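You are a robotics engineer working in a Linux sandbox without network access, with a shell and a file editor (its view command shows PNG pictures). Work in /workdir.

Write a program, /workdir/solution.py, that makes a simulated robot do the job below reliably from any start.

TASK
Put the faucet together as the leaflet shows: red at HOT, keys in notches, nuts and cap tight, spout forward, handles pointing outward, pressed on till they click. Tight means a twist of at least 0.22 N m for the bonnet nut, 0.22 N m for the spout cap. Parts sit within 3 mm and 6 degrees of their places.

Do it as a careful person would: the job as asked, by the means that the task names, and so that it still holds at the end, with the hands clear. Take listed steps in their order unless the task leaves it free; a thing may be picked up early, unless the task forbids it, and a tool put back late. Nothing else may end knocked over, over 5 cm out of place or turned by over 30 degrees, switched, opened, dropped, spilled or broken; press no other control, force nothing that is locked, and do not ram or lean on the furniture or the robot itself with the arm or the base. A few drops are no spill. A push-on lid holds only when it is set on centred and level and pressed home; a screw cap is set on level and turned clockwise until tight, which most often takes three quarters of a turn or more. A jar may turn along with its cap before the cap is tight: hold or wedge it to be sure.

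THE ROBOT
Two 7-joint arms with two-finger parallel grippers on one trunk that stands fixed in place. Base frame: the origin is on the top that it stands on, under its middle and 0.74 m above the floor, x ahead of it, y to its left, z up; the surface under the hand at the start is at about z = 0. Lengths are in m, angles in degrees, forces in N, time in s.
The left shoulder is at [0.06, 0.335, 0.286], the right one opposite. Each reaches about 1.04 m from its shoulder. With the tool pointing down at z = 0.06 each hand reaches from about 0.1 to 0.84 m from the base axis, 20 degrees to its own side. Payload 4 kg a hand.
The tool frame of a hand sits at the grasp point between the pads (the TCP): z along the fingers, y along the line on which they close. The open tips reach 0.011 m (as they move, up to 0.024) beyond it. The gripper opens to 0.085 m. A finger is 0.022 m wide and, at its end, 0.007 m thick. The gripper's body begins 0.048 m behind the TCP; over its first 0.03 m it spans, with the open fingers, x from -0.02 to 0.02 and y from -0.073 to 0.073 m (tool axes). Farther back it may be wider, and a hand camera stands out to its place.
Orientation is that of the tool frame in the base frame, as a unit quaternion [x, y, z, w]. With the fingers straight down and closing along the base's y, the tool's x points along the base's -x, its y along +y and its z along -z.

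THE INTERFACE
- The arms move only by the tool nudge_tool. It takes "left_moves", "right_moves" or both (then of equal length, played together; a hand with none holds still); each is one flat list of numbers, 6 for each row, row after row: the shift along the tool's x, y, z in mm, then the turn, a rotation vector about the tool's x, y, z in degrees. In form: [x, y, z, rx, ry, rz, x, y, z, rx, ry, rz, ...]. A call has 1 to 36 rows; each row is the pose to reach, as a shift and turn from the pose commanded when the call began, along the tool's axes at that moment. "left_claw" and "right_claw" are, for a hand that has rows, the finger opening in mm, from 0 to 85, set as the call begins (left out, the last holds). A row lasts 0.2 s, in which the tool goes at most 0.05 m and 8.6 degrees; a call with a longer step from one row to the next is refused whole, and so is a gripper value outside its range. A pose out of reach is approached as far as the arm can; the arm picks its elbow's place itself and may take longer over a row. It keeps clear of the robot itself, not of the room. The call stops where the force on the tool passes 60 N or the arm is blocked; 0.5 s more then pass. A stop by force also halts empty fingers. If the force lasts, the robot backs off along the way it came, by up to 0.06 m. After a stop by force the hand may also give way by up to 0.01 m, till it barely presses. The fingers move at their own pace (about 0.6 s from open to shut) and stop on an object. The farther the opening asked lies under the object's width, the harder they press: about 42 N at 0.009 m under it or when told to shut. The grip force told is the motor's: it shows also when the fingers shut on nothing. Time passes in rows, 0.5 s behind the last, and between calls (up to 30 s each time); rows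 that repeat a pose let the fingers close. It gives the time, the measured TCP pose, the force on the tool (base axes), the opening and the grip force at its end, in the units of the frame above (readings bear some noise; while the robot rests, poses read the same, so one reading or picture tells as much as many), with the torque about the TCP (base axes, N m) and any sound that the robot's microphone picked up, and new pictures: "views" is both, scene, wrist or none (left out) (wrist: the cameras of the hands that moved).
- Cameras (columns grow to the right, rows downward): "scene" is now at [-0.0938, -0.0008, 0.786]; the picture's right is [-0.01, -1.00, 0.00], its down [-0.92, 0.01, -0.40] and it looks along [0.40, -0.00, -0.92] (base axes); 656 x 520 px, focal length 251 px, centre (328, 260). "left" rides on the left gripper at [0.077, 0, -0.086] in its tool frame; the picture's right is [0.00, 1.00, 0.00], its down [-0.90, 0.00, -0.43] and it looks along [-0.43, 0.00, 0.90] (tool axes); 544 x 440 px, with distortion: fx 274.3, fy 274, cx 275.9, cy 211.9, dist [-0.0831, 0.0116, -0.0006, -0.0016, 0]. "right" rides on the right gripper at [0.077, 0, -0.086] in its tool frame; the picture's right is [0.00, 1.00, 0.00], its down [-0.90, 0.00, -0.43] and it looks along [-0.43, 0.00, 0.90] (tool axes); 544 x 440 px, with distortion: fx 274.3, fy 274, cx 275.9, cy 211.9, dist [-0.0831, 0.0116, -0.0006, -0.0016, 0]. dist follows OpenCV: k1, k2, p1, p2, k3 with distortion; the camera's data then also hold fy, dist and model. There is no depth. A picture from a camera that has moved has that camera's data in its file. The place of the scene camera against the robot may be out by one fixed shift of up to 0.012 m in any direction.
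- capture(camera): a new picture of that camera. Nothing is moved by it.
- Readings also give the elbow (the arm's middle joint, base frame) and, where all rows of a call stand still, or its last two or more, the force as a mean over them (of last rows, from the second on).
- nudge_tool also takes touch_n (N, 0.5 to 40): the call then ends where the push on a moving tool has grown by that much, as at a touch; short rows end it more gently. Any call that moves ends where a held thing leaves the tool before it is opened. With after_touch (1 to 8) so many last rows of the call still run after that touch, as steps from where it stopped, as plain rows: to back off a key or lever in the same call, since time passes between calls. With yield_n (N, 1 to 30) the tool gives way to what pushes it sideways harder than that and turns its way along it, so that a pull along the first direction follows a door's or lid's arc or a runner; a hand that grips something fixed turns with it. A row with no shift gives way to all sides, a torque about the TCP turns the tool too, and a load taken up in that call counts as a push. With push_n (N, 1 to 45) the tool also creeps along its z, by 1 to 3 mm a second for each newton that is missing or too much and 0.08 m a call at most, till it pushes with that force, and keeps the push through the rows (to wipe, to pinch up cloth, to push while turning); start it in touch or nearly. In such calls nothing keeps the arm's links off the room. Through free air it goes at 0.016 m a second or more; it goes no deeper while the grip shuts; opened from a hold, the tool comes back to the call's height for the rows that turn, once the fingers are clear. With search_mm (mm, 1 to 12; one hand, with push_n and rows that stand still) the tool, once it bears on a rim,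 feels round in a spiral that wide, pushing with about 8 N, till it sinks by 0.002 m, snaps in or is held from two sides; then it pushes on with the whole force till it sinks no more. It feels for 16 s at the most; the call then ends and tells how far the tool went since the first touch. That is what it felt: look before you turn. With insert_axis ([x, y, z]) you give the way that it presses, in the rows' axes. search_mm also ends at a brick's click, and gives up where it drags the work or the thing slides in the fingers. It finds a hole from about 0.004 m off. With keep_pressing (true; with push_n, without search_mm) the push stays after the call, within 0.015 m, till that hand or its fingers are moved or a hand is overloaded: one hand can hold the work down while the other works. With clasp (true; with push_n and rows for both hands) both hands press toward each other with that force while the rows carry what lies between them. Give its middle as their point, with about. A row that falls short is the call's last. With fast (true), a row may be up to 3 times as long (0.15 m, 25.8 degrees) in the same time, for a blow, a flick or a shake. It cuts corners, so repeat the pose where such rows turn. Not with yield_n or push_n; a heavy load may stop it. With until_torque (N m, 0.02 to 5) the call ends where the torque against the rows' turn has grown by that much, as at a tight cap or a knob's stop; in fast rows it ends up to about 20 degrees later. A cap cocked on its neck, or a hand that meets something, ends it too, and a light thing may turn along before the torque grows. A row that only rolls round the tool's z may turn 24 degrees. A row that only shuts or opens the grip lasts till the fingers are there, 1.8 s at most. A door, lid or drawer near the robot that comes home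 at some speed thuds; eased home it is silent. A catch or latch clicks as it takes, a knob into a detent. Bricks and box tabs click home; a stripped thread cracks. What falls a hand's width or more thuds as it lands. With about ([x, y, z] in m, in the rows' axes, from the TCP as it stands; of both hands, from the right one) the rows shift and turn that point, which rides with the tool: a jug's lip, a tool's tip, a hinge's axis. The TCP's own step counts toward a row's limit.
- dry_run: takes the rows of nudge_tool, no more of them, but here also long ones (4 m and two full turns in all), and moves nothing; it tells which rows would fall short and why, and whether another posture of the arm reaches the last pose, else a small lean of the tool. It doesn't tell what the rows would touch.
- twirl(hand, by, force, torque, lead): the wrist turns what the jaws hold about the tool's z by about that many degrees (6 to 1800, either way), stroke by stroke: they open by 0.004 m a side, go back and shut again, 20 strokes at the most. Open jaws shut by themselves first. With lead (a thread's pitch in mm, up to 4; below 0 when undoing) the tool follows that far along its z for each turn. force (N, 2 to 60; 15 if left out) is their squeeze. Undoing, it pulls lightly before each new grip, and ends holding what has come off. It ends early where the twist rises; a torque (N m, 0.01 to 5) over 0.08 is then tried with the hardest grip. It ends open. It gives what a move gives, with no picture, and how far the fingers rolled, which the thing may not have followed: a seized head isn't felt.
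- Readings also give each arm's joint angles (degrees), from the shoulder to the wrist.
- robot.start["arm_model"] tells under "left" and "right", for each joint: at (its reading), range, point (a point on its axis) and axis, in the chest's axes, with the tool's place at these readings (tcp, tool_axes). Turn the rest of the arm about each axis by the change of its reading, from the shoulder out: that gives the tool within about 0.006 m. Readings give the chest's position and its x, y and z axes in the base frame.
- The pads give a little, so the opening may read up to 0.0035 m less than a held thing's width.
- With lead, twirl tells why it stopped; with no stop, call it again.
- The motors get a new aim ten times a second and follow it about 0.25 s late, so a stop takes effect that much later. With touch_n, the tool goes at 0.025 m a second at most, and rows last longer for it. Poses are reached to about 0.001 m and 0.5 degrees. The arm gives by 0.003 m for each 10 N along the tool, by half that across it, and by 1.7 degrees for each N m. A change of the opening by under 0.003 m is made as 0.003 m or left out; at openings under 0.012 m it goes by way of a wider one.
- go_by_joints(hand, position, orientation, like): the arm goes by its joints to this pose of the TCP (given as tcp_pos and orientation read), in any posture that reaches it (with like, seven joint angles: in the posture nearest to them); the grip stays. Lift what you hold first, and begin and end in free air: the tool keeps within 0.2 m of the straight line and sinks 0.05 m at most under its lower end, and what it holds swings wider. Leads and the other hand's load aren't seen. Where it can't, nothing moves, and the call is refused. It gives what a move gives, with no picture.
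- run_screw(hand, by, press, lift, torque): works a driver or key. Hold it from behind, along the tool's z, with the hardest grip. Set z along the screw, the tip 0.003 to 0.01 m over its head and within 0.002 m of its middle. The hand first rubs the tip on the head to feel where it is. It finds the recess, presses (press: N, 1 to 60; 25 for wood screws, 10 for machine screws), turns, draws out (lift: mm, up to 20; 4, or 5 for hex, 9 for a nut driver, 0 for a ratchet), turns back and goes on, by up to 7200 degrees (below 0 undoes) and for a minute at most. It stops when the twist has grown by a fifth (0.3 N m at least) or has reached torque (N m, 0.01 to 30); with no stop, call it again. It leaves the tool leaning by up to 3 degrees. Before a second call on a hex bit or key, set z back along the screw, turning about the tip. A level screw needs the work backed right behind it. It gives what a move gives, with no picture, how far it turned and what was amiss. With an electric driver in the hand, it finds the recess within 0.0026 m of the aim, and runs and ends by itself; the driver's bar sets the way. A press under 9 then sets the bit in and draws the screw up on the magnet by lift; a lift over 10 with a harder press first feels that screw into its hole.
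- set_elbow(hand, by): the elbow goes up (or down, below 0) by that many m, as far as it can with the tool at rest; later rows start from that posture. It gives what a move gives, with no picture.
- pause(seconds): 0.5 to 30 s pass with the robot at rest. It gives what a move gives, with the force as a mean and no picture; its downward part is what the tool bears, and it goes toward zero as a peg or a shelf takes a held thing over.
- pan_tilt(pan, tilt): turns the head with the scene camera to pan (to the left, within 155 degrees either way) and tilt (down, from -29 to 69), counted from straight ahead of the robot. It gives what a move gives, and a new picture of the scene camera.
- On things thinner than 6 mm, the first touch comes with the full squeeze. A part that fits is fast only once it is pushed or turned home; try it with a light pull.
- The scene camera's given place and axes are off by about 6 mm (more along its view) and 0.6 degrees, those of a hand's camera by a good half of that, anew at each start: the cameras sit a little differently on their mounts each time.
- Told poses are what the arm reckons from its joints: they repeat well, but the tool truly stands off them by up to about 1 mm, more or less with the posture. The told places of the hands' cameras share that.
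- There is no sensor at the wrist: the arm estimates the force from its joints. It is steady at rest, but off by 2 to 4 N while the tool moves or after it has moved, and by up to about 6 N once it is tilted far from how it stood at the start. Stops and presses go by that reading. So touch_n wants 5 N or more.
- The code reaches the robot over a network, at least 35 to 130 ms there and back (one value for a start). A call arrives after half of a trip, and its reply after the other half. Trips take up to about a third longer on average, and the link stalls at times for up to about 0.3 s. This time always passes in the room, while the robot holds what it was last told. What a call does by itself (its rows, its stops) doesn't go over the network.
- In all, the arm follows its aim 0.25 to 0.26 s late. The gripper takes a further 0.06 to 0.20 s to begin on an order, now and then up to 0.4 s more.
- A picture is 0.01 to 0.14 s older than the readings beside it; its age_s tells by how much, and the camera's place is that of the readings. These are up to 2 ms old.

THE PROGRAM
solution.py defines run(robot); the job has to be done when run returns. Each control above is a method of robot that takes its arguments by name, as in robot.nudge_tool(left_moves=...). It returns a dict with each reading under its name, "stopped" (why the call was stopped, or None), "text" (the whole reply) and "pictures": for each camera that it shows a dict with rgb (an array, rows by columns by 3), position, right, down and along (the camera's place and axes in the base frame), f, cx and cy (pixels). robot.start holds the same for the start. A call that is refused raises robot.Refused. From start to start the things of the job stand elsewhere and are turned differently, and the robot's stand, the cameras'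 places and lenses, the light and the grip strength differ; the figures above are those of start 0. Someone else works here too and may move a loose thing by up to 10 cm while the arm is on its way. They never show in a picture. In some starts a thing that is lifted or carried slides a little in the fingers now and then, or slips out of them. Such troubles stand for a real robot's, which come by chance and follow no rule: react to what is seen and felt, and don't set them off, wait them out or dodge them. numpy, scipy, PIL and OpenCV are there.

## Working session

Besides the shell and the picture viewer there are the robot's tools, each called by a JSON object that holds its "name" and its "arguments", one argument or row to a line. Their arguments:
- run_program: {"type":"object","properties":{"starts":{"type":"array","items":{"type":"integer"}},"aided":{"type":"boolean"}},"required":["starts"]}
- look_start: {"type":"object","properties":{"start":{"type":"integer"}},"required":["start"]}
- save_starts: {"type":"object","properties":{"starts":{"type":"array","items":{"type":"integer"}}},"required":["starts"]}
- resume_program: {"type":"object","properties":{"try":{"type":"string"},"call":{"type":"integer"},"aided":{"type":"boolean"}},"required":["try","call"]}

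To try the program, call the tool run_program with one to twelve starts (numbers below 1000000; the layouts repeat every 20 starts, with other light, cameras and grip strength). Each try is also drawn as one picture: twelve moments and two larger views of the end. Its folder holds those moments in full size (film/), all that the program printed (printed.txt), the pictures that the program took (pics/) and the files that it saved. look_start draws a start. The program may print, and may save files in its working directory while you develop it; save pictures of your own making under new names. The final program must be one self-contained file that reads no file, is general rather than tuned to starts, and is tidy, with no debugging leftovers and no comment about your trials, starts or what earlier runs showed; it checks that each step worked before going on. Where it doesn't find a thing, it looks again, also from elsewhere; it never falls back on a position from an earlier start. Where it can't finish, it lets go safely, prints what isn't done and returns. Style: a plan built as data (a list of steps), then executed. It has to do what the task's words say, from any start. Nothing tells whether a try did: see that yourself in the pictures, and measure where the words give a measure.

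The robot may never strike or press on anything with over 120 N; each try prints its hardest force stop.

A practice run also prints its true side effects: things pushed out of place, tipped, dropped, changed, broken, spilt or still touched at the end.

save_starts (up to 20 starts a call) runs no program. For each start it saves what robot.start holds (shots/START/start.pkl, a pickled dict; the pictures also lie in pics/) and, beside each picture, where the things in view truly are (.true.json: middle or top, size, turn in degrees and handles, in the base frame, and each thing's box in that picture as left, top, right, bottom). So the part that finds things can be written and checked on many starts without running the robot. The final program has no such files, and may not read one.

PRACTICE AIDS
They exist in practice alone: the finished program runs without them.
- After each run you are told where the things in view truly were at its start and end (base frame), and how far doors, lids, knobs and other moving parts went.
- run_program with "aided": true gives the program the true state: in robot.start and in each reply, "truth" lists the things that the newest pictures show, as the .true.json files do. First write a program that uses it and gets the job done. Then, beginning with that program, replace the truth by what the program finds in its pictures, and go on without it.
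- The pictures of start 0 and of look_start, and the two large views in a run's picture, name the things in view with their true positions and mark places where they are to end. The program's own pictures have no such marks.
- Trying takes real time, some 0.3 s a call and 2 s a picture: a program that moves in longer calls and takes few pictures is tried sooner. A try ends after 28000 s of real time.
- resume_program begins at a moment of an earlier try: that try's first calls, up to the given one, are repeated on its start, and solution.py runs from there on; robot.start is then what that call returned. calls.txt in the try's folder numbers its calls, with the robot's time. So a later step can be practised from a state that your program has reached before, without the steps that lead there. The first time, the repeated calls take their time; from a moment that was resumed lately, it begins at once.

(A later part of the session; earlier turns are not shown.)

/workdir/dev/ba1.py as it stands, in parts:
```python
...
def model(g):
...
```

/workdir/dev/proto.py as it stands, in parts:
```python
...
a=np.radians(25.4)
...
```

```bash
mkdir -p /workdir/src; cd /workdir; cat > src/a_head.py <<'E'
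"""Puts the faucet together as its leaflet shows.

Every thing has a small geometric model. The models are matched to camera pictures to find the things,
and serve as obstacles when grasps and arm paths are planned. PLAN, at the end, lists the steps.

Poses are 4x4 matrices in the base frame, lengths are in metres and angles in degrees; only the
models are written in millimetres.
"""
import itertools
from dataclasses import dataclass
from functools import cached_property

import cv2
import numpy as np
from scipy.interpolate import PchipInterpolator
from scipy.spatial.transform import Rotation

MM = 0.001
X, Y, Z = np.eye(3)


class Setback(Exception):
    """Something did not work out, but may at another attempt."""


# ---------------------------------------------------------------- poses

def frame(position=(0, 0, 0), rotation=np.eye(3)):
    pose = np.eye(4)
    pose[:3, :3], pose[:3, 3] = rotation, position
    return pose


def shift(x=0.0, y=0.0, z=0.0):
    return frame((x, y, z))


def turn(axis, degrees):
    return frame(rotation=cv2.Rodrigues(np.radians(degrees) * np.asarray(axis, float))[0])


def carry(pose, points):
    return points @ pose[:3, :3].T + pose[:3, 3]


def carry_back(pose, points):
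    return (points - pose[:3, 3]) @ pose[:3, :3]


def invert(pose):
    return np.linalg.inv(pose)


def displaced(pose, change):
    """The pose after a shift and a turn (rotation vector, radians) about its origin, both in base axes."""
    return frame(pose[:3, 3] + change[:3], cv2.Rodrigues(np.array(change[3:], float))[0] @ pose[:3, :3])


def difference(pose, origin):
    """The change that displaces origin to pose."""
    turned = Rotation.from_matrix(pose[:3, :3] @ origin[:3, :3].T)
    return np.r_[pose[:3, 3] - origin[:3, 3], turned.as_rotvec()]


def apart(one, other):
    """Distance and angle between two poses."""
    change = difference(one, other)
    return length(change[:3]), np.degrees(length(change[3:]))


def length(vectors):
    return np.sqrt(np.einsum('...i,...i', vectors, vectors))


def unit(vectors):
    return vectors / np.maximum(length(vectors), 1e-12)[..., None]


def tilt_of(pose):
    return np.degrees(np.arccos(np.clip(pose[2, 2], -1, 1)))


def yaw_of(pose):
    return np.degrees(np.arctan2(pose[1, 0] - pose[0, 1], pose[0, 0] + pose[1, 1]))


def wrapped(degrees):
    return (degrees + 180) % 360 - 180


def grid(*axes):
    return np.stack(np.meshgrid(*axes, indexing='ij'), -1).reshape(-1, len(axes)).astype(float)


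def thinned(rows, count):
    """At most count of the rows, spread over all of them."""
    return rows if len(rows) <= count else rows[np.linspace(0, len(rows) - 1, count).astype(int)]

E
cat > src/b_shapes.py <<'E'

# ---------------------------------------------------------------- shapes
# A shape has sharp edges (rows of point and tangent) and a skin (rows of point and normal).

def outside(*gaps):
    """Signed distance to a solid, from the signed distances to its bounding faces."""
    worst = np.maximum.reduce(gaps)
    return np.where(worst > 0, np.sqrt(sum(np.maximum(gap, 0) ** 2 for gap in gaps)), worst)


class Block:
    """A box, given by its spans along x, y and z."""

    def __init__(self, colour, *spans):
        self.colour = colour
        low, high = np.array(spans, float).T * MM
        self.centre, self.half = (low + high) / 2, (high - low) / 2
        pitch = max(1.2 * MM, self.half.max() / 14)
        ticks = [(np.arange(n) + 0.5) / n * 2 - 1 for n in np.ceil(2 * self.half / pitch).astype(int)]
        edges, skin = [], []
        for i, axis in enumerate(np.eye(3)):
            rows = grid(*[ticks[k] if k == i else [-1, 1] for k in range(3)])
            edges.append(np.c_[self.centre + rows * self.half, np.tile(axis, (len(rows), 1))])
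            rows = grid(*[[-1, 1] if k == i else ticks[k] for k in range(3)])
            skin.append(np.c_[self.centre + rows * self.half, rows * axis])
        self.edges, self.skin = np.vstack(edges), np.vstack(skin)

    def distance(self, points):
        return outside(*(np.abs(points - self.centre) - self.half).T)

    def contour(self, eye):
        return self.edges


class Tube:
    """A round shape, swept smoothly through rows of (x, y, z, radius) that share one y."""

    def __init__(self, colour, *rows, bore=0, rims=(0, -1)):
        self.colour, self.bore, self.rows = colour, bore * MM, np.array(rows, float) * MM
        arc = np.r_[0, np.cumsum(length(np.diff(self.rows, axis=0)))]
        pitch = max(1.5 * MM, arc[-1] / 70)
        fine = PchipInterpolator(arc, self.rows)(np.linspace(0, arc[-1], max(3, int(arc[-1] / pitch))))
        centres, radii = fine[:, None, :3], fine[:, None, 3:]
        ahead = unit(np.gradient(centres, axis=0))
        angles = np.linspace(0, 2 * np.pi, 36, endpoint=False)[:, None]
        spokes = np.cos(angles) * np.cross(Y, ahead) + np.sin(angles) * Y
        around = np.cross(ahead, spokes)
        surface = centres + radii * spokes
        self.mesh = np.concatenate([surface, unit(np.cross(around, np.gradient(surface, axis=0)))], -1)
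        edges, skin = [np.empty((0, 6))], [self.mesh[:, ::2].reshape(-1, 6)]
        for end in rims:
            outer, normal = radii[end].item(), np.tile(ahead[end] * (-1 if end == 0 else 1), (len(angles), 1))
            edges += [np.c_[centres[end] + r * spokes[end], around[end]] for r in (outer, self.bore) if r]
            skin += [np.c_[centres[end] + r * spokes[end], normal] for r in np.linspace(self.bore, outer, 5)[1:-1]]
        self.edges, self.skin = np.vstack(edges), np.vstack(skin)

    def distance(self, points):
        nearest = np.inf
        for start, end in zip(self.rows, self.rows[1:]):
            span, offsets = length((end - start)[:3]), points - start[:3]
            along = offsets @ (end - start)[:3] / span
            radial = np.sqrt(np.maximum(np.einsum('ij,ij->i', offsets, offsets) - along ** 2, 0))
            side = radial - start[3] - (end - start)[3] * np.clip(along / span, 0, 1)
            if self.bore:
                side = np.maximum(side, self.bore - radial)
            nearest = np.minimum(nearest, outside(side, np.abs(along - span / 2) - span / 2))
        return nearest

    def contour(self, eye):
        """The rims, and the places where the surface turns away from the eye."""
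        facing = np.einsum('ijk,ijk->ij', unit(eye - self.mesh[..., :3]), self.mesh[..., 3:])
        found = []
        for here, there, f0, f1 in ((self.mesh[:-1], self.mesh[1:], facing[:-1], facing[1:]),
                                    (self.mesh, np.roll(self.mesh, 1, 1), facing, np.roll(facing, 1, 1))):
            flips = f0 * f1 < 0
            found.append(here[flips] + (there - here)[flips] * (f0[flips] / (f0 - f1)[flips])[:, None])
        points, normals = np.hsplit(np.vstack(found), 2)
        return np.vstack([self.edges, np.c_[points, unit(np.cross(normals, eye - points))]])


def lathe(colour, *profile, at=(0, 0), **more):
    """An upright Tube through rows of (z, radius)."""
    return Tube(colour, *[(*at, z, radius) for z, radius in profile], **more)


class Thing:
    """A rigid thing: its shapes, the ways in which it can lie, and its pose (None while unknown)."""

    def __init__(self, name, shapes, rests=(np.eye(4),), round_=False, berth=0.0):
        self.name, self.shapes, self.round, self.berth = name, shapes, round_, berth
        self.skin = np.vstack([shape.skin for shape in shapes])
        self.colours = np.concatenate([[shape.colour] * len(shape.skin) for shape in shapes])
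        bare = self.distance(self.skin[:, :3] + 0.3 * MM * self.skin[:, 3:]) > 0
        self.skin, self.colours = self.skin[bare], self.colours[bare]
        self.middle = (self.skin[:, :3].min(0) + self.skin[:, :3].max(0)) / 2
        self.reach = length(self.skin[:, :3] - self.middle).max()
        self.rests = [shift(z=-carry(rest, self.skin[:, :3])[:, 2].min()) @ rest for rest in rests]
        self.pose = None
        self.fixed = False

    @property
    def centre(self):
        return carry(self.pose, self.middle)

    def distance(self, points):
        """Signed distances of points that are given in the thing's own frame."""
        return np.minimum.reduce([shape.distance(points) for shape in self.shapes])

    def hides(self, points, eye):
        """Which points it hides from the eye, all in its own frame."""
        rays = unit(eye - points)
        closest = np.einsum('ij,ij->i', self.middle - points, rays)
        miss = length(points + rays * closest[:, None] - self.middle)
        chord = np.sqrt(np.maximum(self.reach ** 2 - miss ** 2, 0))
        gone, last = np.maximum(closest - chord, MM), np.minimum(closest + chord, length(eye - points))
        hidden, active = np.zeros(len(points), bool), np.flatnonzero(gone < last)
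        for stride in np.geomspace(MM, 10 * MM, 14):
            gaps = self.distance(points[active] + rays[active] * gone[active, None])
            hidden[active] = gaps < -0.1 * MM
            gone[active] += np.maximum(gaps + 0.5 * MM, stride)
            active = active[~hidden[active] & (gone[active] < last[active])]
        return hidden

    def seen_from(self, eye, pose, count=200):
        """The edges (point, tangent), the coloured spots and their colours that show from the eye."""
        eye = carry_back(pose, eye)
        edges = thinned(np.vstack([shape.contour(eye) for shape in self.shapes]), 2 * count)
        rays, normals = unit(eye - self.skin[:, :3]), self.skin[:, 3:]
        facing = np.einsum('ij,ij->i', rays, normals)
        mirrors_ceiling = (2 * facing[:, None] * normals - rays) @ pose[2, :3] > 0.55
        spots = np.flatnonzero((facing > 0.4) & ((self.colours != 'chrome') | mirrors_ceiling))
        spots = thinned(spots, count)
        shows = ~self.hides(np.vstack([edges[:, :3], self.skin[spots, :3]]), eye)
        edges, spots = edges[shows[:len(edges)]], spots[shows[len(edges):]]
        return (np.c_[carry(pose, edges[:, :3]), edges[:, 3:] @ pose[:3, :3].T],
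                carry(pose, self.skin[spots, :3]), self.colours[spots])

E
cat > src/c_models.py <<'E'

# ---------------------------------------------------------------- the things of the job
# A part's origin is the middle of its foot; keys, levers and the spout's tube lie along its x.
# The body's x points away from the user and its y toward HOT.

UPRIGHT = np.eye(4)
SEAT_Y = 101.6


def cartridge(colour):
    shapes = [lathe(colour, (0, 9.7), (35, 9.7)),
              lathe('brass', (35, 4.9), (62, 4.9)),
              Block('white', (9, 13.3), (-2.25, 2.25), (18, 31))]
    lying = [turn(Y, 90) @ turn(Z, spin) for spin in range(60, 301, 60)]
    return Thing(f'{colour} cartridge', shapes, [UPRIGHT] + lying)


def nut():
    return Thing('bonnet nut', [lathe('chrome', (0, 19.3), (24, 19.3), bore=5.8)], round_=True)


def diverter():
    shapes = [lathe('white', (0, 7.3), (22, 7.3)), lathe('white', (22, 6), (40.5, 6))]
    return Thing('diverter', shapes, [UPRIGHT, turn(Y, 90)], round_=True)


def ring():
    return Thing('bearing ring', [lathe('dark', (0, 21), (8, 21), bore=15.5)], round_=True)


def spout():
    shapes = [lathe('chrome', (0, 20.5), (48, 20.5), bore=15.5),
              Tube('chrome', (19, 0, 25, 9.4), (40, 0, 29, 9.4), (70, 0, 44, 9.4), (130, 0, 76, 9.4), (148, 0, 84, 9.4),
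                   (170, 0, 84, 9.4), (183, 0, 70, 9.4), (185, 0, 50, 9.4), rims=(-1,))]
    return Thing('spout', shapes, [UPRIGHT, turn(Y, 14), turn(X, 90), turn(X, -90)])


def cap():
    shapes = [lathe('chrome', (0, 20), (24, 20)), lathe('chrome', (24, 19.5), (29, 15), (33, 7), (34, 0.1), rims=())]
    return Thing('spout cap', shapes, round_=True)


def handle(colour):
    shapes = [lathe('chrome', (0, 18), (33.5, 11)), lathe(colour, (33.5, 9), (34, 9), rims=(-1,)),
              Block('chrome', (11, 72), (-6.3, 6.3), (24, 33))]
    return Thing(f'{colour} handle', shapes, [UPRIGHT, turn(X, 101), turn(X, -101)])


def body():
    shapes = [Block('brown', (-60, 60), (-150, 150), (0, 52)),
              Block('chrome', (-27, 27), (-137, 137), (52, 72)),
              lathe('brass', (72, 15), (140, 15), rims=()), lathe('brass', (140, 12.6), (142, 12.6), bore=8.7, rims=(-1,))]
    for y in (SEAT_Y, -SEAT_Y):
        shapes += [lathe('brass', (72, 14.7), (97.3, 14.7), at=(0, y), bore=11.2, rims=(-1,)),
                   Block('white', (-56, -34), (y - 30, y + 30), (52, 52.2))]
    return Thing('faucet body', shapes)


def board():
    shapes = [Block('wood', (-150, 150), (-145, 145), (0, 9)),
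              lathe('wood', (9, 12), (50, 12), at=(109.5, 115), rims=(-1,)),
              lathe('wood', (9, 17), (61, 17), at=(-75, 115), bore=13, rims=(-1,))]
    return Thing('board', shapes)


def leaflet():
    return Thing('leaflet', [Block('white', (0, 3), (-210, 210), (0, 297))], [turn(Y, 27)], berth=0.012)

E
cat > dev/lib.py <<'E'
import glob,json,pickle,os,sys,time
_src=''.join(open(f).read() for f in sorted(glob.glob('/workdir/src/*.py')))
exec(compile(_src,'/tmp/all.py','exec')); open('/tmp/all.py','w').write(_src)
np.set_printoptions(precision=2,suppress=True,linewidth=200)
def load(png):
    d=json.load(open(png[:-4]+'.json')); d['rgb']=cv2.imread(png)[:,:,::-1].copy(); d['file']=png; return d
def save(f,im): cv2.imwrite(f,np.ascontiguousarray(im[:,:,::-1]))
def truth(s):
    T={}
    for c in ('scene','left','right'):
        for t in json.load(open(f'/workdir/shots/{s}/pics/000_{c}.true.json'))['things']: T[(t['name'],tuple(t['centre']))]=t
    return list(T.values())
def tiles(ims,cols):
    H=max(i.shape[0] for i in ims); W=max(i.shape[1] for i in ims)
    ims=[cv2.copyMakeBorder(i,0,H-i.shape[0]+2,0,W-i.shape[1]+2,0) for i in ims]
    while len(ims)%cols: ims.append(np.zeros_like(ims[0]))
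    return np.vstack([np.hstack(ims[i:i+cols]) for i in range(0,len(ims),cols)])
def overlay(v,things,size=380,spots=False,pad=1.25,gain=1.3,draw=True):
    if not isinstance(things,list): things=[things]
    t=things[0]; uv=v.project(carry(t.pose,t.skin[::7,:3])); lo,hi=uv.min(0),uv.max(0); c=(lo+hi)/2; w=max(hi-lo)*pad+6; s=size/w
    M=np.array([[s,0,size/2-s*c[0]],[0,s,size/2-s*c[1]]]); im=cv2.warpAffine(v.rgb,M,(size,size),flags=cv2.INTER_CUBIC)
    im=np.clip(im*float(gain),0,255).astype(np.uint8)
    if draw:
      for t in things:
        e,sp,col=t.seen_from(v.eye,t.pose,400)
        for p in (v.project(e[:,:3])-c)*s+size/2: cv2.circle(im,tuple(np.round(np.clip(p,-9999,9999)*16).astype(int)),10,(0,255,0),-1,cv2.LINE_AA,4)
        if spots:
            for p in (v.project(sp)-c)*s+size/2: cv2.circle(im,tuple(np.round(p).astype(int)),1,(255,0,255),-1)
    return im
E
python3 - <<'E'
import json
d=json.load(open('/workdir/runs/004_start5/pics/010_right.json')); print(d)
import sys; sys.path.insert(0,'/workdir/dev')
from lib import *
for t in truth(5): print(t)
for f in (lambda:cartridge('red'),nut,diverter,ring,spout,cap,lambda:handle('red'),body,board,leaflet):
    t0=time.time(); t=f(); t1=time.time(); e,s,c=t.seen_from(np.array([.1,.05,.3]),np.eye(4)); print(t.name,len(t.skin),len(e),len(s),round(t1-t0,4),round(time.time()-t1,4))
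E
```

```text
{'position': [0.308, -0.2096, 0.3283], 'right': [0.0011, 1.0, 0.0036], 'down': [0.813, -0.003, 0.5823], 'along': [0.5823, 0.0022, -0.813], 'f': 274.3, 'cx': 275.9, 'cy': 211.9, 'fy': 274.0, 'dist': [-0.0831, 0.0116, -0.0006, -0.0016, 0], 'model': 'radial', 'age_s': 0.018}
{'name': 'red cartridge', 'centre': [0.058, -0.113, 0.031], 'size': [0.023, 0.02, 0.062], 'yaw': 139.0, 'tilt': 0, 'foot_top_z': [0.0, 0.062]}
{'name': 'blue cartridge', 'centre': [0.25, 0.07, 0.04], 'size': [0.023, 0.02, 0.062], 'yaw': 101.0, 'tilt': 0, 'foot_top_z': [0.009, 0.071], 'box': [369, 46, 396, 66]}
{'name': 'diverter valve', 'centre': [0.438, 0.013, 0.029], 'size': [0.015, 0.015, 0.04], 'yaw': -44.0, 'tilt': 0, 'foot_top_z': [0.009, 0.05], 'box': [326, 174, 339, 189]}
{'name': 'bearing ring', 'centre': [0.198, -0.13, 0.004], 'size': [0.042, 0.042, 0.008], 'yaw': -132.0, 'tilt': 0, 'foot_top_z': [0.0, 0.008], 'box': [225, -2, 256, 35]}
{'name': 'spout', 'centre': [0.356, 0.265, 0.059], 'size': [0.041, 0.218, 0.101], 'yaw': -90.0, 'tilt': 0, 'foot_top_z': [0.009, 0.11], 'box': [451, 54, 555, 205]}
{'name': 'bonnet nut', 'centre': [0.443, 0.083, 0.021], 'size': [0.038, 0.038, 0.024], 'yaw': -178.0, 'tilt': 0, 'foot_top_z': [0.009, 0.033], 'box': [358, 170, 386, 197]}
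{'name': 'hot handle', 'centre': [0.416, 0.19, 0.026], 'size': [0.09, 0.036, 0.034], 'yaw': 0.0, 'tilt': 0, 'foot_top_z': [0.009, 0.043], 'box': [417, 143, 451, 194]}
{'name': 'bonnet nut', 'centre': [0.384, 0.05, 0.021], 'size': [0.038, 0.038, 0.024], 'yaw': 172.0, 'tilt': 0, 'foot_top_z': [0.009, 0.033], 'box': [343, 134, 371, 163]}
{'name': 'cold handle', 'centre': [0.218, 0.18, 0.026], 'size': [0.09, 0.036, 0.034], 'yaw': -166.0, 'tilt': 0, 'foot_top_z': [0.009, 0.043], 'box': [437, -1, 478, 71]}
{'name': 'spout cap', 'centre': [0.297, 0.115, 0.026], 'size': [0.04, 0.04, 0.034], 'yaw': 90.0, 'tilt': 0, 'foot_top_z': [0.009, 0.043], 'box': [389, 77, 423, 108]}
{'name': 'leaflet', 'centre': [0.594, 0.13, 0.133], 'size': [0.42, 0.193, 0.265], 'yaw': -90.0, 'tilt': 0, 'foot_top_z': [0.0, 0.265], 'box': [277, 208, 569, 404]}
{'name': 'faucet parts board', 'centre': [0.335, 0.15, 0.031], 'size': [0.3, 0.29, 0.061], 'yaw': -90.0, 'tilt': 0, 'foot_top_z': [0.0, 0.061], 'box': [319, 9, 537, 201]}
{'name': 'faucet body', 'centre': [0.4, -0.21, 0.071], 'size': [0.3, 0.12, 0.142], 'yaw': -90.0, 'tilt': 0, 'foot_top_z': [0.0, 0.142], 'box': [88, 119, 290, 200]}
red cartridge 1102 237 150 0.0051 0.0035
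bonnet nut 504 131 108 0.0011 0.0017
diverter 666 151 108 0.0019 0.0024
bearing ring 306 118 108 0.0009 0.0015
spout 1905 292 162 0.0046 0.0078
spout cap 666 85 134 0.002 0.0036
red handle 1281 259 200 0.0027 0.0032
faucet body 3736 300 170 0.0087 0.0076
board 2950 296 197 0.0032 0.0037
leaflet 1216 126 200 0.0012 0.0013
```

```bash
cd /workdir; cat > src/d_view.py <<'E'

# ---------------------------------------------------------------- pictures

class Camera:
    """What is known about one camera: how it truly sits against its told place, and how it renders the table."""

    def __init__(self):
        self.error = np.eye(4)
        self.table_tone = None


def sample(image, pixels, interpolation=cv2.INTER_LINEAR):
    pixels = np.atleast_3d(pixels).astype(np.float32) if pixels.ndim == 3 else pixels[None].astype(np.float32)
    return cv2.remap(image, pixels, None, interpolation)


class View:
    """A picture, with the pose of its camera and the parts of the robot that are in it."""

    def __init__(self, picture, camera, robot_balls=np.empty((0, 4))):
        self.rgb, self.camera = picture['rgb'], camera
        axes = Rotation.from_matrix(np.array([picture['right'], picture['down'], picture['along']]).T)
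        self.told = frame(picture['position'], axes.as_matrix())
        self.focal = np.array([picture['f'], picture.get('fy', picture['f'])])
        self.middle = np.array([picture['cx'], picture['cy']])
        self.lens = picture.get('dist', np.zeros(5))
        self.size = np.array(self.rgb.shape[1::-1])
        self.robot_depth = np.full(self.rgb.shape[:2], 9.0, np.float32)
        depths = carry_back(self.pose, robot_balls[:, :3])[:, 2]
        for i in np.argsort(-depths):
            if depths[i] > robot_balls[i, 3]:
                centre = np.round(self.project(robot_balls[i, :3])).astype(int).tolist()
                cv2.circle(self.robot_depth, centre, int(self.focal[0] * robot_balls[i, 3] / depths[i]), depths[i], -1)

    @property
    def pose(self):
        return self.told @ self.camera.error

    @property
    def eye(self):
        return self.pose[:3, 3]

    def project(self, points):
        local = carry_back(self.pose, points)
        depth = np.maximum(local[..., 2], MM)
        x, y = local[..., 0] / depth, local[..., 1] / depth
        k1, k2, p1, p2, k3 = self.lens
        rr = np.minimum(x * x + y * y, 2.5)
        swell = 1 + rr * (k1 + rr * (k2 + rr * k3))
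        bent = [x * swell + 2 * p1 * x * y + p2 * (rr + 2 * x * x), y * swell + 2 * p2 * x * y + p1 * (rr + 2 * y * y)]
        return np.stack(bent, -1) * self.focal + self.middle

    def shows(self, points):
        """Which points are in the picture and not behind the robot."""
        pixels, depths = self.project(points), carry_back(self.pose, points)[..., 2]
        column, row = np.moveaxis(np.clip(pixels + 0.5, 0, self.size - 1).astype(int), -1, 0)
        within = np.all((pixels > 3) & (pixels < self.size - 4), -1)
        return within & (depths > 0.03) & (depths < self.robot_depth[row, column])

    def pixel_size(self, points):
        return length(points - self.eye) / self.focal[0]

    @cached_property
    def tones(self):
        """Per pixel: log brightness, warmth (red against blue) and greenness."""
        mix = np.array([[0.3, 0.5, 0.2], [1, 0, -1], [-0.5, 1, -0.5]], np.float32)
        return np.log(cv2.GaussianBlur(self.rgb.astype(np.float32), (0, 0), 0.6) + 12) @ mix.T

    @cached_property
    def slopes(self):
        weights = np.array([1, 0.8, 1.5], np.float32) / 32
        return [cv2.Scharr(self.tones, -1, *way) * weights for way in ((1, 0), (0, 1))]

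    def normals(self, edges):
        """The unit normals of model edges in the picture."""
        way = unit(self.project(edges[:, :3] + 0.1 * MM * edges[:, 3:]) - self.project(edges[:, :3]))
        return np.c_[way[:, 1], -way[:, 0]]

    def edge_offsets(self, points, normals, reach):
        """How many pixels along its normal each point is from the likeliest edge, and how clear that edge is."""
        steps = np.arange(-reach - 0.5, reach + 0.6, 0.5)
        pixels = self.project(points)[:, None] + normals[:, None] * steps[:, None]
        dx, dy = (sample(slope, pixels, cv2.INTER_CUBIC) for slope in self.slopes)
        nx, ny = normals.T[:, :, None, None]
        across, along = length(dx * nx + dy * ny), length(dx * ny - dy * nx)
        before, here, after = across[:, :-2], across[:, 1:-1], across[:, 2:]
        clear = np.maximum(here - 1.5 * along[:, 1:-1], 0) * ((here >= before) & (here > after))
        best = np.argmax(np.sqrt(clear) * np.exp(-0.7 * (steps[1:-1] / reach) ** 2), 1)
        before, here, after, clear = (a[np.arange(len(points)), best] for a in (before, here, after, clear))
        offsets = steps[best + 1] + 0.25 * (before - after) / np.minimum(before - 2 * here + after, -1e-6)
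        return np.clip(offsets, -reach - 1, reach + 1), clear ** 2 / (clear ** 2 + 0.03 ** 2)

E
cat > src/e_match.py <<'E'

# ---------------------------------------------------------------- matching models to pictures

def slack(across, up, tilt, spin):
    """How far a pose may be off: mm sideways and up, degrees of tilt and about the vertical."""
    return np.r_[np.array([across, across, up]) * MM, np.radians([tilt, tilt, spin])]


def showing(thing, pose, view, screens=(), count=200):
    """The edges, spots and spot colours of a thing that neither the robot nor one of the screens hides in a view."""
    edges, spots, colours = thing.seen_from(view.eye, pose, count)
    points = np.vstack([edges[:, :3], spots])
    shows = view.shows(points)
    for screen in screens:
        shows[shows] = ~screen.hides(carry_back(screen.pose, points[shows]), carry_back(screen.pose, view.eye))
    on_edge, on_spot = shows[:len(edges)], shows[len(edges):]
    return edges[on_edge], spots[on_spot], colours[on_spot]


def edge_equations(edges, view, reach):
    """For each edge point: its distance to the picture's edge, how that changes as it moves, and its weight."""
    points, normals = edges[:, :3], view.normals(edges)
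    offsets, clear = view.edge_offsets(points, normals, reach)
    moved = view.project(points[:, None] + 0.1 * MM * np.eye(3)) - view.project(points)[:, None]
    gradients = np.einsum('ijk,ik->ij', moved, normals) / (0.1 * MM)
    covered = len(np.unique(np.round(view.project(points) / 4), axis=0))
    return offsets, gradients, clear * covered / len(points)


def robust_solution(rows, offsets, weights, spread, pull, scale):
    """The change that best explains the offsets, discounting outliers and staying within spread of pull."""
    change = np.zeros(len(spread))
    for width in np.geomspace(3 * scale, scale, 5):
        trust = weights / (1 + ((offsets - rows @ change) / width) ** 2) ** 2
        change = np.linalg.solve((rows.T * trust) @ rows + np.diag(spread ** -2.0),
                                 (rows.T * trust) @ offsets + pull / spread ** 2)
    return change


def fit(thing, pose, views, spread, screens=(), reaches=(4, 3, 2, 1.5), expected=None):
    """The pose near the given one at which the thing's edges lie on those in the views."""
    expected = pose if expected is None else expected
    for reach in reaches:
        equations = []
        for view in views:
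            edges = showing(thing, pose, view, screens, 300)[0]
            if len(edges):
                offsets, gradients, weights = edge_equations(edges, view, reach)
                equations.append(np.c_[offsets, weights, gradients, np.cross(edges[:, :3] - pose[:3, 3], gradients)])
        if equations:
            table = np.vstack(equations)
            pull = difference(expected, pose)
            pose = displaced(pose, robust_solution(table[:, 2:], table[:, 0], table[:, 1], spread, pull, reach / 2))
    return pose


def calibrate(thing, views, spread):
    """Finds the pose of a fixed thing together with the mounting error of the camera that took the views."""
    camera, expected = views[0].camera, thing.pose
    for reach in (8, 6, 4, 3, 2, 1.5, 1.5):
        equations = []
        for view in views:
            edges = showing(thing, thing.pose, view, count=600)[0]
            if len(edges):
                offsets, gradients, weights = edge_equations(edges, view, reach)
                axes, points = view.pose[:3, :3], edges[:, :3]
                equations.append(np.c_[offsets, weights, gradients, np.cross(points - thing.pose[:3, 3], gradients),
                                       -gradients @ axes, -np.cross(points - view.eye, gradients) @ axes])
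        table = np.vstack(equations)
        pull = np.r_[difference(expected, thing.pose), difference(np.eye(4), camera.error)]
        change = robust_solution(table[:, 2:], table[:, 0], table[:, 1], np.r_[spread, slack(3, 3, 0.4, 0.4)], pull,
                                 reach / 2)
        thing.pose = displaced(thing.pose, change[:6])
        camera.error = camera.error @ displaced(np.eye(4), change[6:])

E
cat >> dev/lib.py <<'E'
def make(name):
    return {'red cartridge':lambda:cartridge('red'),'blue cartridge':lambda:cartridge('blue'),'diverter valve':diverter,'bearing ring':ring,'spout':spout,'bonnet nut':nut,'hot handle':lambda:handle('red'),'cold handle':lambda:handle('blue'),'spout cap':cap,'leaflet':leaflet,'faucet parts board':board,'faucet body':body}[name]()
def true_pose(t,th):
    n=t['name']; yaw=t['yaw']+(90 if n in('leaflet','faucet parts board','faucet body') else 180 if 'handle' in n else -90 if n=='spout' else 0)
    if n=='leaflet': return frame([*t['centre'][:2],0])@turn(Z,yaw)@shift(-.0965)@th.rests[0]
    return frame(t['centre'])@turn(Z,yaw)@frame(-th.middle)
def world(s):
    out=[]
    for t in truth(s):
        th=make(t['name']); th.pose=true_pose(t,th); th.true=t; out.append(th)
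    return out
E
cat > /tmp/t1.py <<'E'
import sys; sys.path.insert(0,'/workdir/dev')
from lib import *
cam=Camera()
fs=sorted(glob.glob('runs/004_start5/pics/0*_right.png'))[1:15]+sorted(glob.glob('runs/002_start5/pics/0*_right.png'))[1:]
V=[View(load(f),cam) for f in fs]
for v in V: v.robot_depth[250:]=0.05
B=[t for t in world(5) if t.name=='faucet body'][0]
t0=time.time(); calibrate(B,V,slack(10,.1,.05,3)); print(time.time()-t0)
print(difference(cam.error,np.eye(4))*1000,B.pose[:3,3]*1000,yaw_of(B.pose))
save('/tmp/a.png',tiles([overlay(v,B,620,pad=.8) for v in V[::3][:6]],3))
E
python3 /tmp/t1.py
```

```text
2.6217122077941895
[ 1.26 -0.35 -2.08  0.93  4.19  2.34] [ 400.25 -210.13   -0.04] -0.03650431329586578
```

View /tmp/a.png

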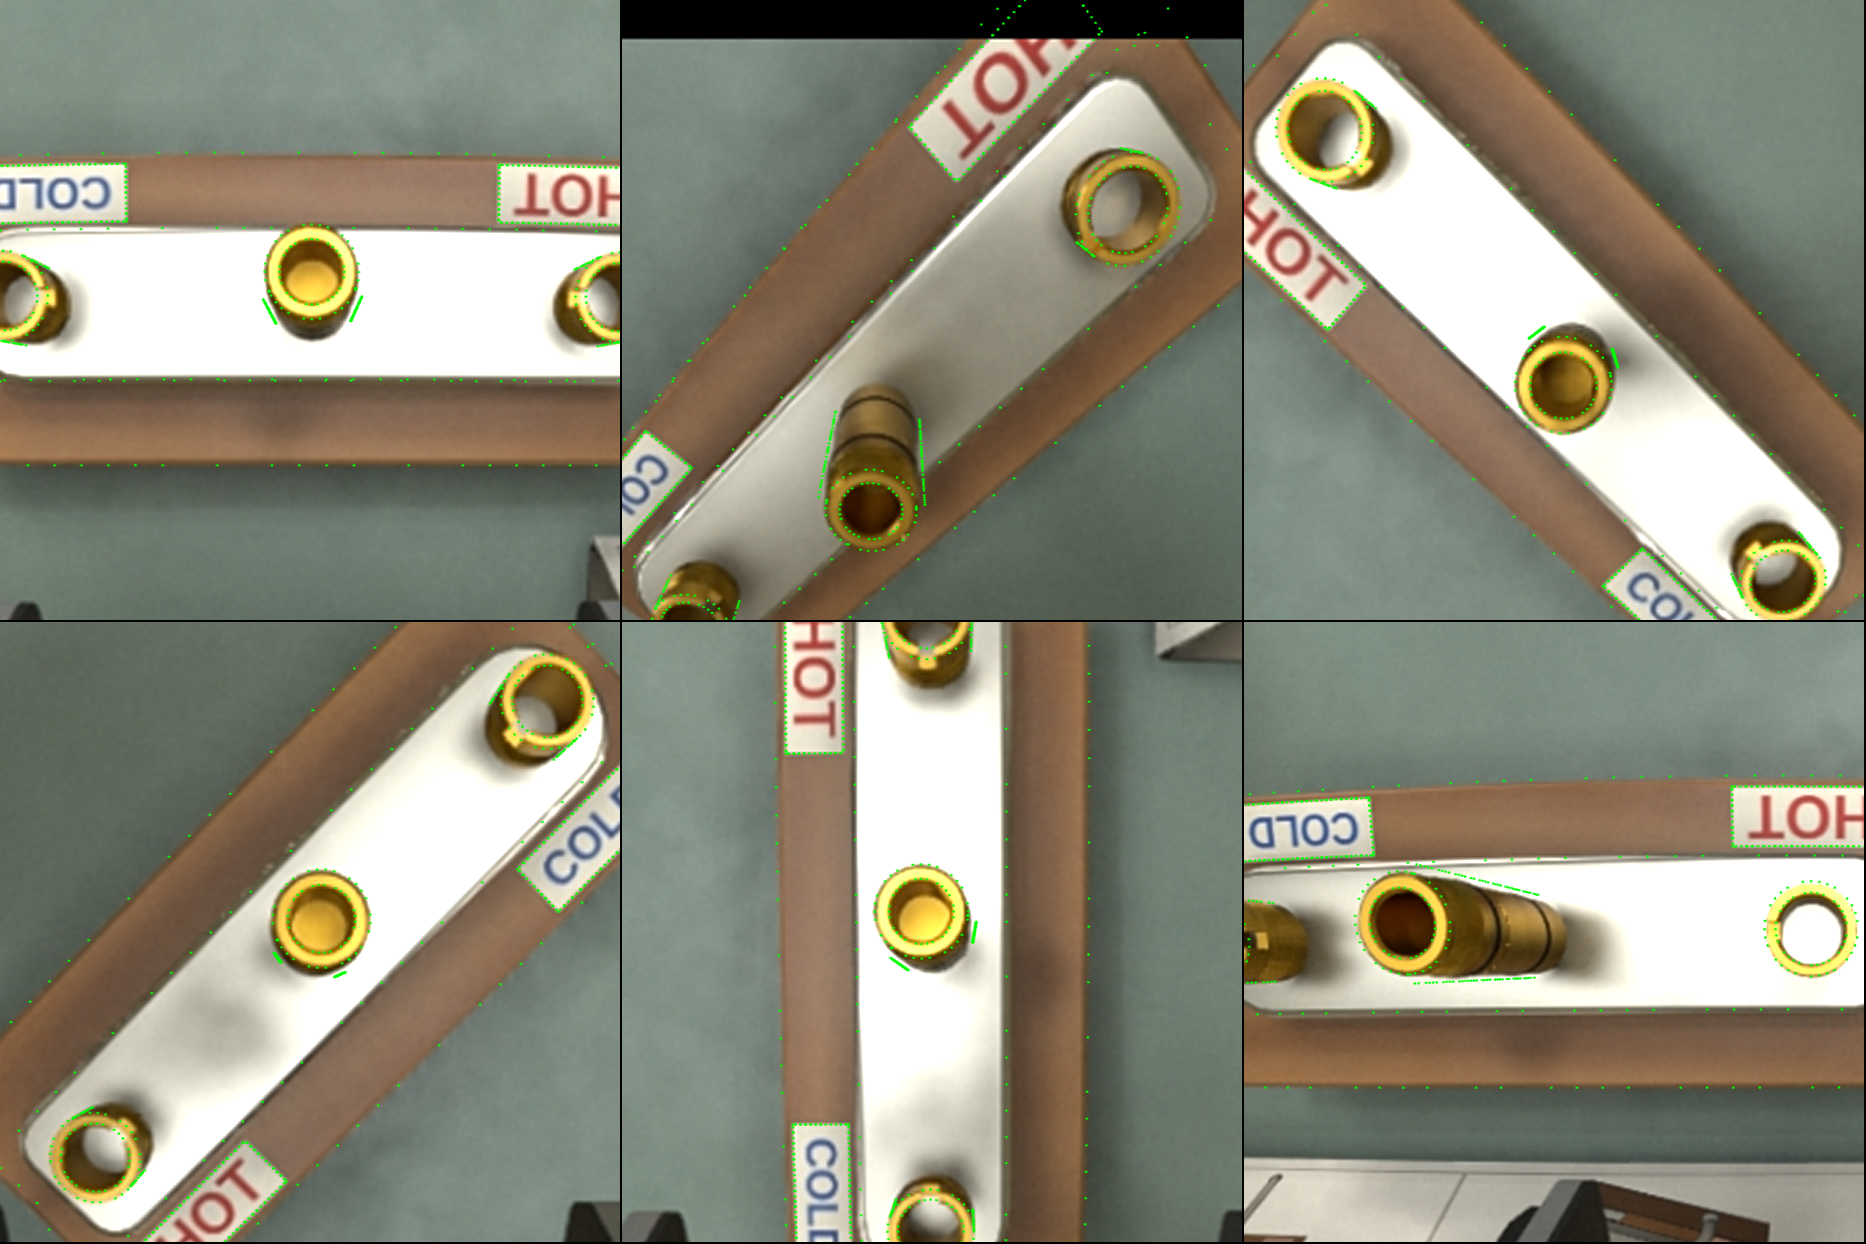

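```bash
cd /workdir; python3 - <<'E'
s=open('src/b_shapes.py').read()
s=s.replace('''    """A box, given by its spans along x, y and z."""

    def __init__(self, colour, *spans):
        self.colour = colour
''','''    """A box, given by its spans along x, y and z; its edges are rounded by bevel."""

    def __init__(self, colour, *spans, bevel=0):
        self.colour, self.bevel = colour, bevel * MM
''')
s=s.replace('''        return outside(*(np.abs(points - self.centre) - self.half).T)

    def contour(self, eye):
        return self.edges
''','''        return outside(*(np.abs(points - self.centre) - self.half + self.bevel).T) - self.bevel

    def contour(self, eye):
        """All edges of a sharp box; of a rounded one, those that turn away from the eye."""
        if not self.bevel:
            return self.edges
        points, tangents = np.hsplit(self.edges, 2)
        outward = np.sign(points - self.centre) * (1 - tangents)
        normals = unit(np.cross(tangents, eye - points))
        normals *= np.sign(np.einsum('ij,ij->i', normals, outward))[:, None]
        return np.c_[points + self.bevel * (normals - outward), tangents][np.all(normals * outward >= 0, 1)]
''')
open('src/b_shapes.py','w').write(s)
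E
cat > dev/dims.py <<'E'
import sys; sys.path.insert(0,'/workdir/dev')
from lib import *
from scipy.spatial import cKDTree
def fit_dims(build,P,inst,cams=(),reaches=(3,2,1.5,1.5),sig=1.5,quiet=False):
    """build(**P)->Thing; inst: list of dict(pose,views,spread,screens)"""
    names=list(P); p0=np.array([P[k] for k in names],float); p=p0.copy()
    for I in inst: I['exp']=I.get('exp',I['pose'])
    for reach in reaches:
        th=build(**dict(zip(names,p))); alts=[build(**dict(zip(names,p+.3*e))) for e in np.eye(len(p))]
        n=len(p)+6*len(inst)+6*len(cams); R=[];O=[];W=[]
        for i,I in enumerate(inst):
            pose=I['pose']
            for v in I['views']:
                e=showing(th,pose,v,I.get('screens',()),700)[0]
                if len(e)<5: continue
                off,g,w=edge_equations(e,v,reach); rows=np.zeros((len(e),n)); pts=e[:,:3]; loc=carry_back(pose,pts); eye=carry_back(pose,v.eye)
                base=[s.contour(eye) for s in th.shapes]; own=np.concatenate([[k]*len(b) for k,b in enumerate(base)])[cKDTree(np.vstack(base)[:,:3]).query(loc)[1]].astype(int)
                for j,a in enumerate(alts):
                    for k,s in enumerate(a.shapes):
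                        c=s.contour(eye); m=own==k
                        if not m.any() or len(c)==0 or (c.shape==base[k].shape and np.allclose(c,base[k],atol=1e-8)): continue
                        tl=e[m,3:]@pose[:3,:3]
                        f=lambda P_,T_: np.c_[P_,.004*np.einsum('ij,ik->ijk',T_,T_).reshape(-1,9)]
                        q=c[cKDTree(f(c[:,:3],c[:,3:])).query(f(loc[m],tl))[1]]
                        d=q[:,:3]-loc[m]; tm=unit(tl+q[:,3:]*np.sign((tl*q[:,3:]).sum(1))[:,None]); d-=tm*(d*tm).sum(1)[:,None]
                        rows[m,j]=np.clip((carry(frame(rotation=pose[:3,:3]),d)*g[m]).sum(1)/.3,-2*length(g[m])*MM,2*length(g[m])*MM)
                o=len(p)+6*i; rows[:,o:o+3]=g; rows[:,o+3:o+6]=np.cross(pts-pose[:3,3],g)
                if v.camera in cams:
                    o=len(p)+6*len(inst)+6*list(cams).index(v.camera); ax=v.pose[:3,:3]; rows[:,o:o+3]=-g@ax; rows[:,o+3:o+6]=-np.cross(pts-v.eye,g)@ax
                R.append(rows);O.append(off);W.append(w)
        spread=np.concatenate([np.full(len(p),sig)]+[I['spread'] for I in inst]+[slack(3,3,.4,.4)]*len(cams))
        pull=np.concatenate([p0-p]+[difference(I['exp'],I['pose']) for I in inst]+[difference(np.eye(4),c.error) for c in cams])
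        R,O,W=np.vstack(R),np.concatenate(O),np.concatenate(W)
        ch=robust_solution(R,O,W,spread,pull,reach/2); p=p+ch[:len(p)]
        for i,I in enumerate(inst): I['pose']=displaced(I['pose'],ch[len(p)+6*i:][:6])
        for i,c in enumerate(cams): c.error=c.error@displaced(np.eye(4),ch[len(p)+6*len(inst)+6*i:][:6])
    r=O-R@ch; sd=np.sqrt(np.diag(np.linalg.inv((R.T*W)@R/.25+np.diag(spread**-2.))))
    print('res',round(np.median(np.abs(r[W>np.median(W)])),2),' '.join(f'{k}={v:.1f}({s:.1f})' for k,v,s in zip(names,p,sd)))
    return dict(zip(names,p))
E
cat > /tmp/t1.py <<'E'
import sys; sys.path.insert(0,'/workdir/dev')
from dims import *
cam=Camera()
fs=sorted(glob.glob('runs/004_start5/pics/0*_right.png'))[1:15]+sorted(glob.glob('runs/002_start5/pics/0*_right.png'))[1:]
V=[View(load(f),cam) for f in fs]
for v in V: v.robot_depth[250:]=0.05
B=[t for t in world(5) if t.name=='faucet body'][0]
calibrate(B,V,slack(10,.1,.05,3))
def mk(zw,bw,dx,dy,zd,bd,rp,ri,S,rs,zs,rsi,l0,l1,lw,ly):
    shapes = [Block('brown', (-60, 60), (-150, 150), (0, zw),bevel=bw),
              Block('chrome', (-dx, dx), (-dy, dy), (45, zd),bevel=bd),
              lathe('brass', (72, rp), (142, rp), bore=ri, rims=(-1,))]
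    for y in (1,-1):
        shapes += [lathe('brass', (72, rs), (zs, rs), at=(0, y*S), bore=rsi, rims=(-1,)),
                   Block('white', (l0, l1), (y*ly - lw, y*ly + lw), (zw, zw+.1))]
    return Thing('b',shapes)
I=[dict(pose=B.pose,views=V,spread=slack(5,.01,.01,2))]
P=fit_dims(mk,dict(zw=52,bw=3,dx=27,dy=135,zd=72,bd=4,rp=13,ri=8.7,S=101.6,rs=14.5,zs=97.3,rsi=11.2,l0=-56,l1=-34,lw=30,ly=101.6),I,[cam],reaches=(3,2,2,1.5,1.5))
print(difference(cam.error,np.eye(4))*1000,I[0]['pose'][:3,3]*1000)
B=mk(**P); B.pose=I[0]['pose']
save('/tmp/a.png',tiles([overlay(v,B,600,pad=1.0,gain=1) for v in [V[1],V[4],V[7],V[10],V[13],V[16]]],3))
E
time python3 /tmp/t1.py
```

```text
res 0.25 zw=52.3(0.0) bw=3.2(0.1) dx=26.2(0.0) dy=131.0(0.1) zd=72.5(0.5) bd=3.9(0.7) rp=13.1(0.0) ri=8.7(0.0) S=101.7(0.0) rs=14.5(0.0) zs=97.2(0.0) rsi=10.7(0.0) l0=-56.1(0.0) l1=-33.7(0.0) lw=30.3(0.0) ly=101.6(0.0)
[ 1.37 -0.23 -1.88  1.67  3.83  2.26] [ 400.24 -210.08   -0.04]
real	0m10.540s
user	0m10.867s
sys	0m0.431s
```

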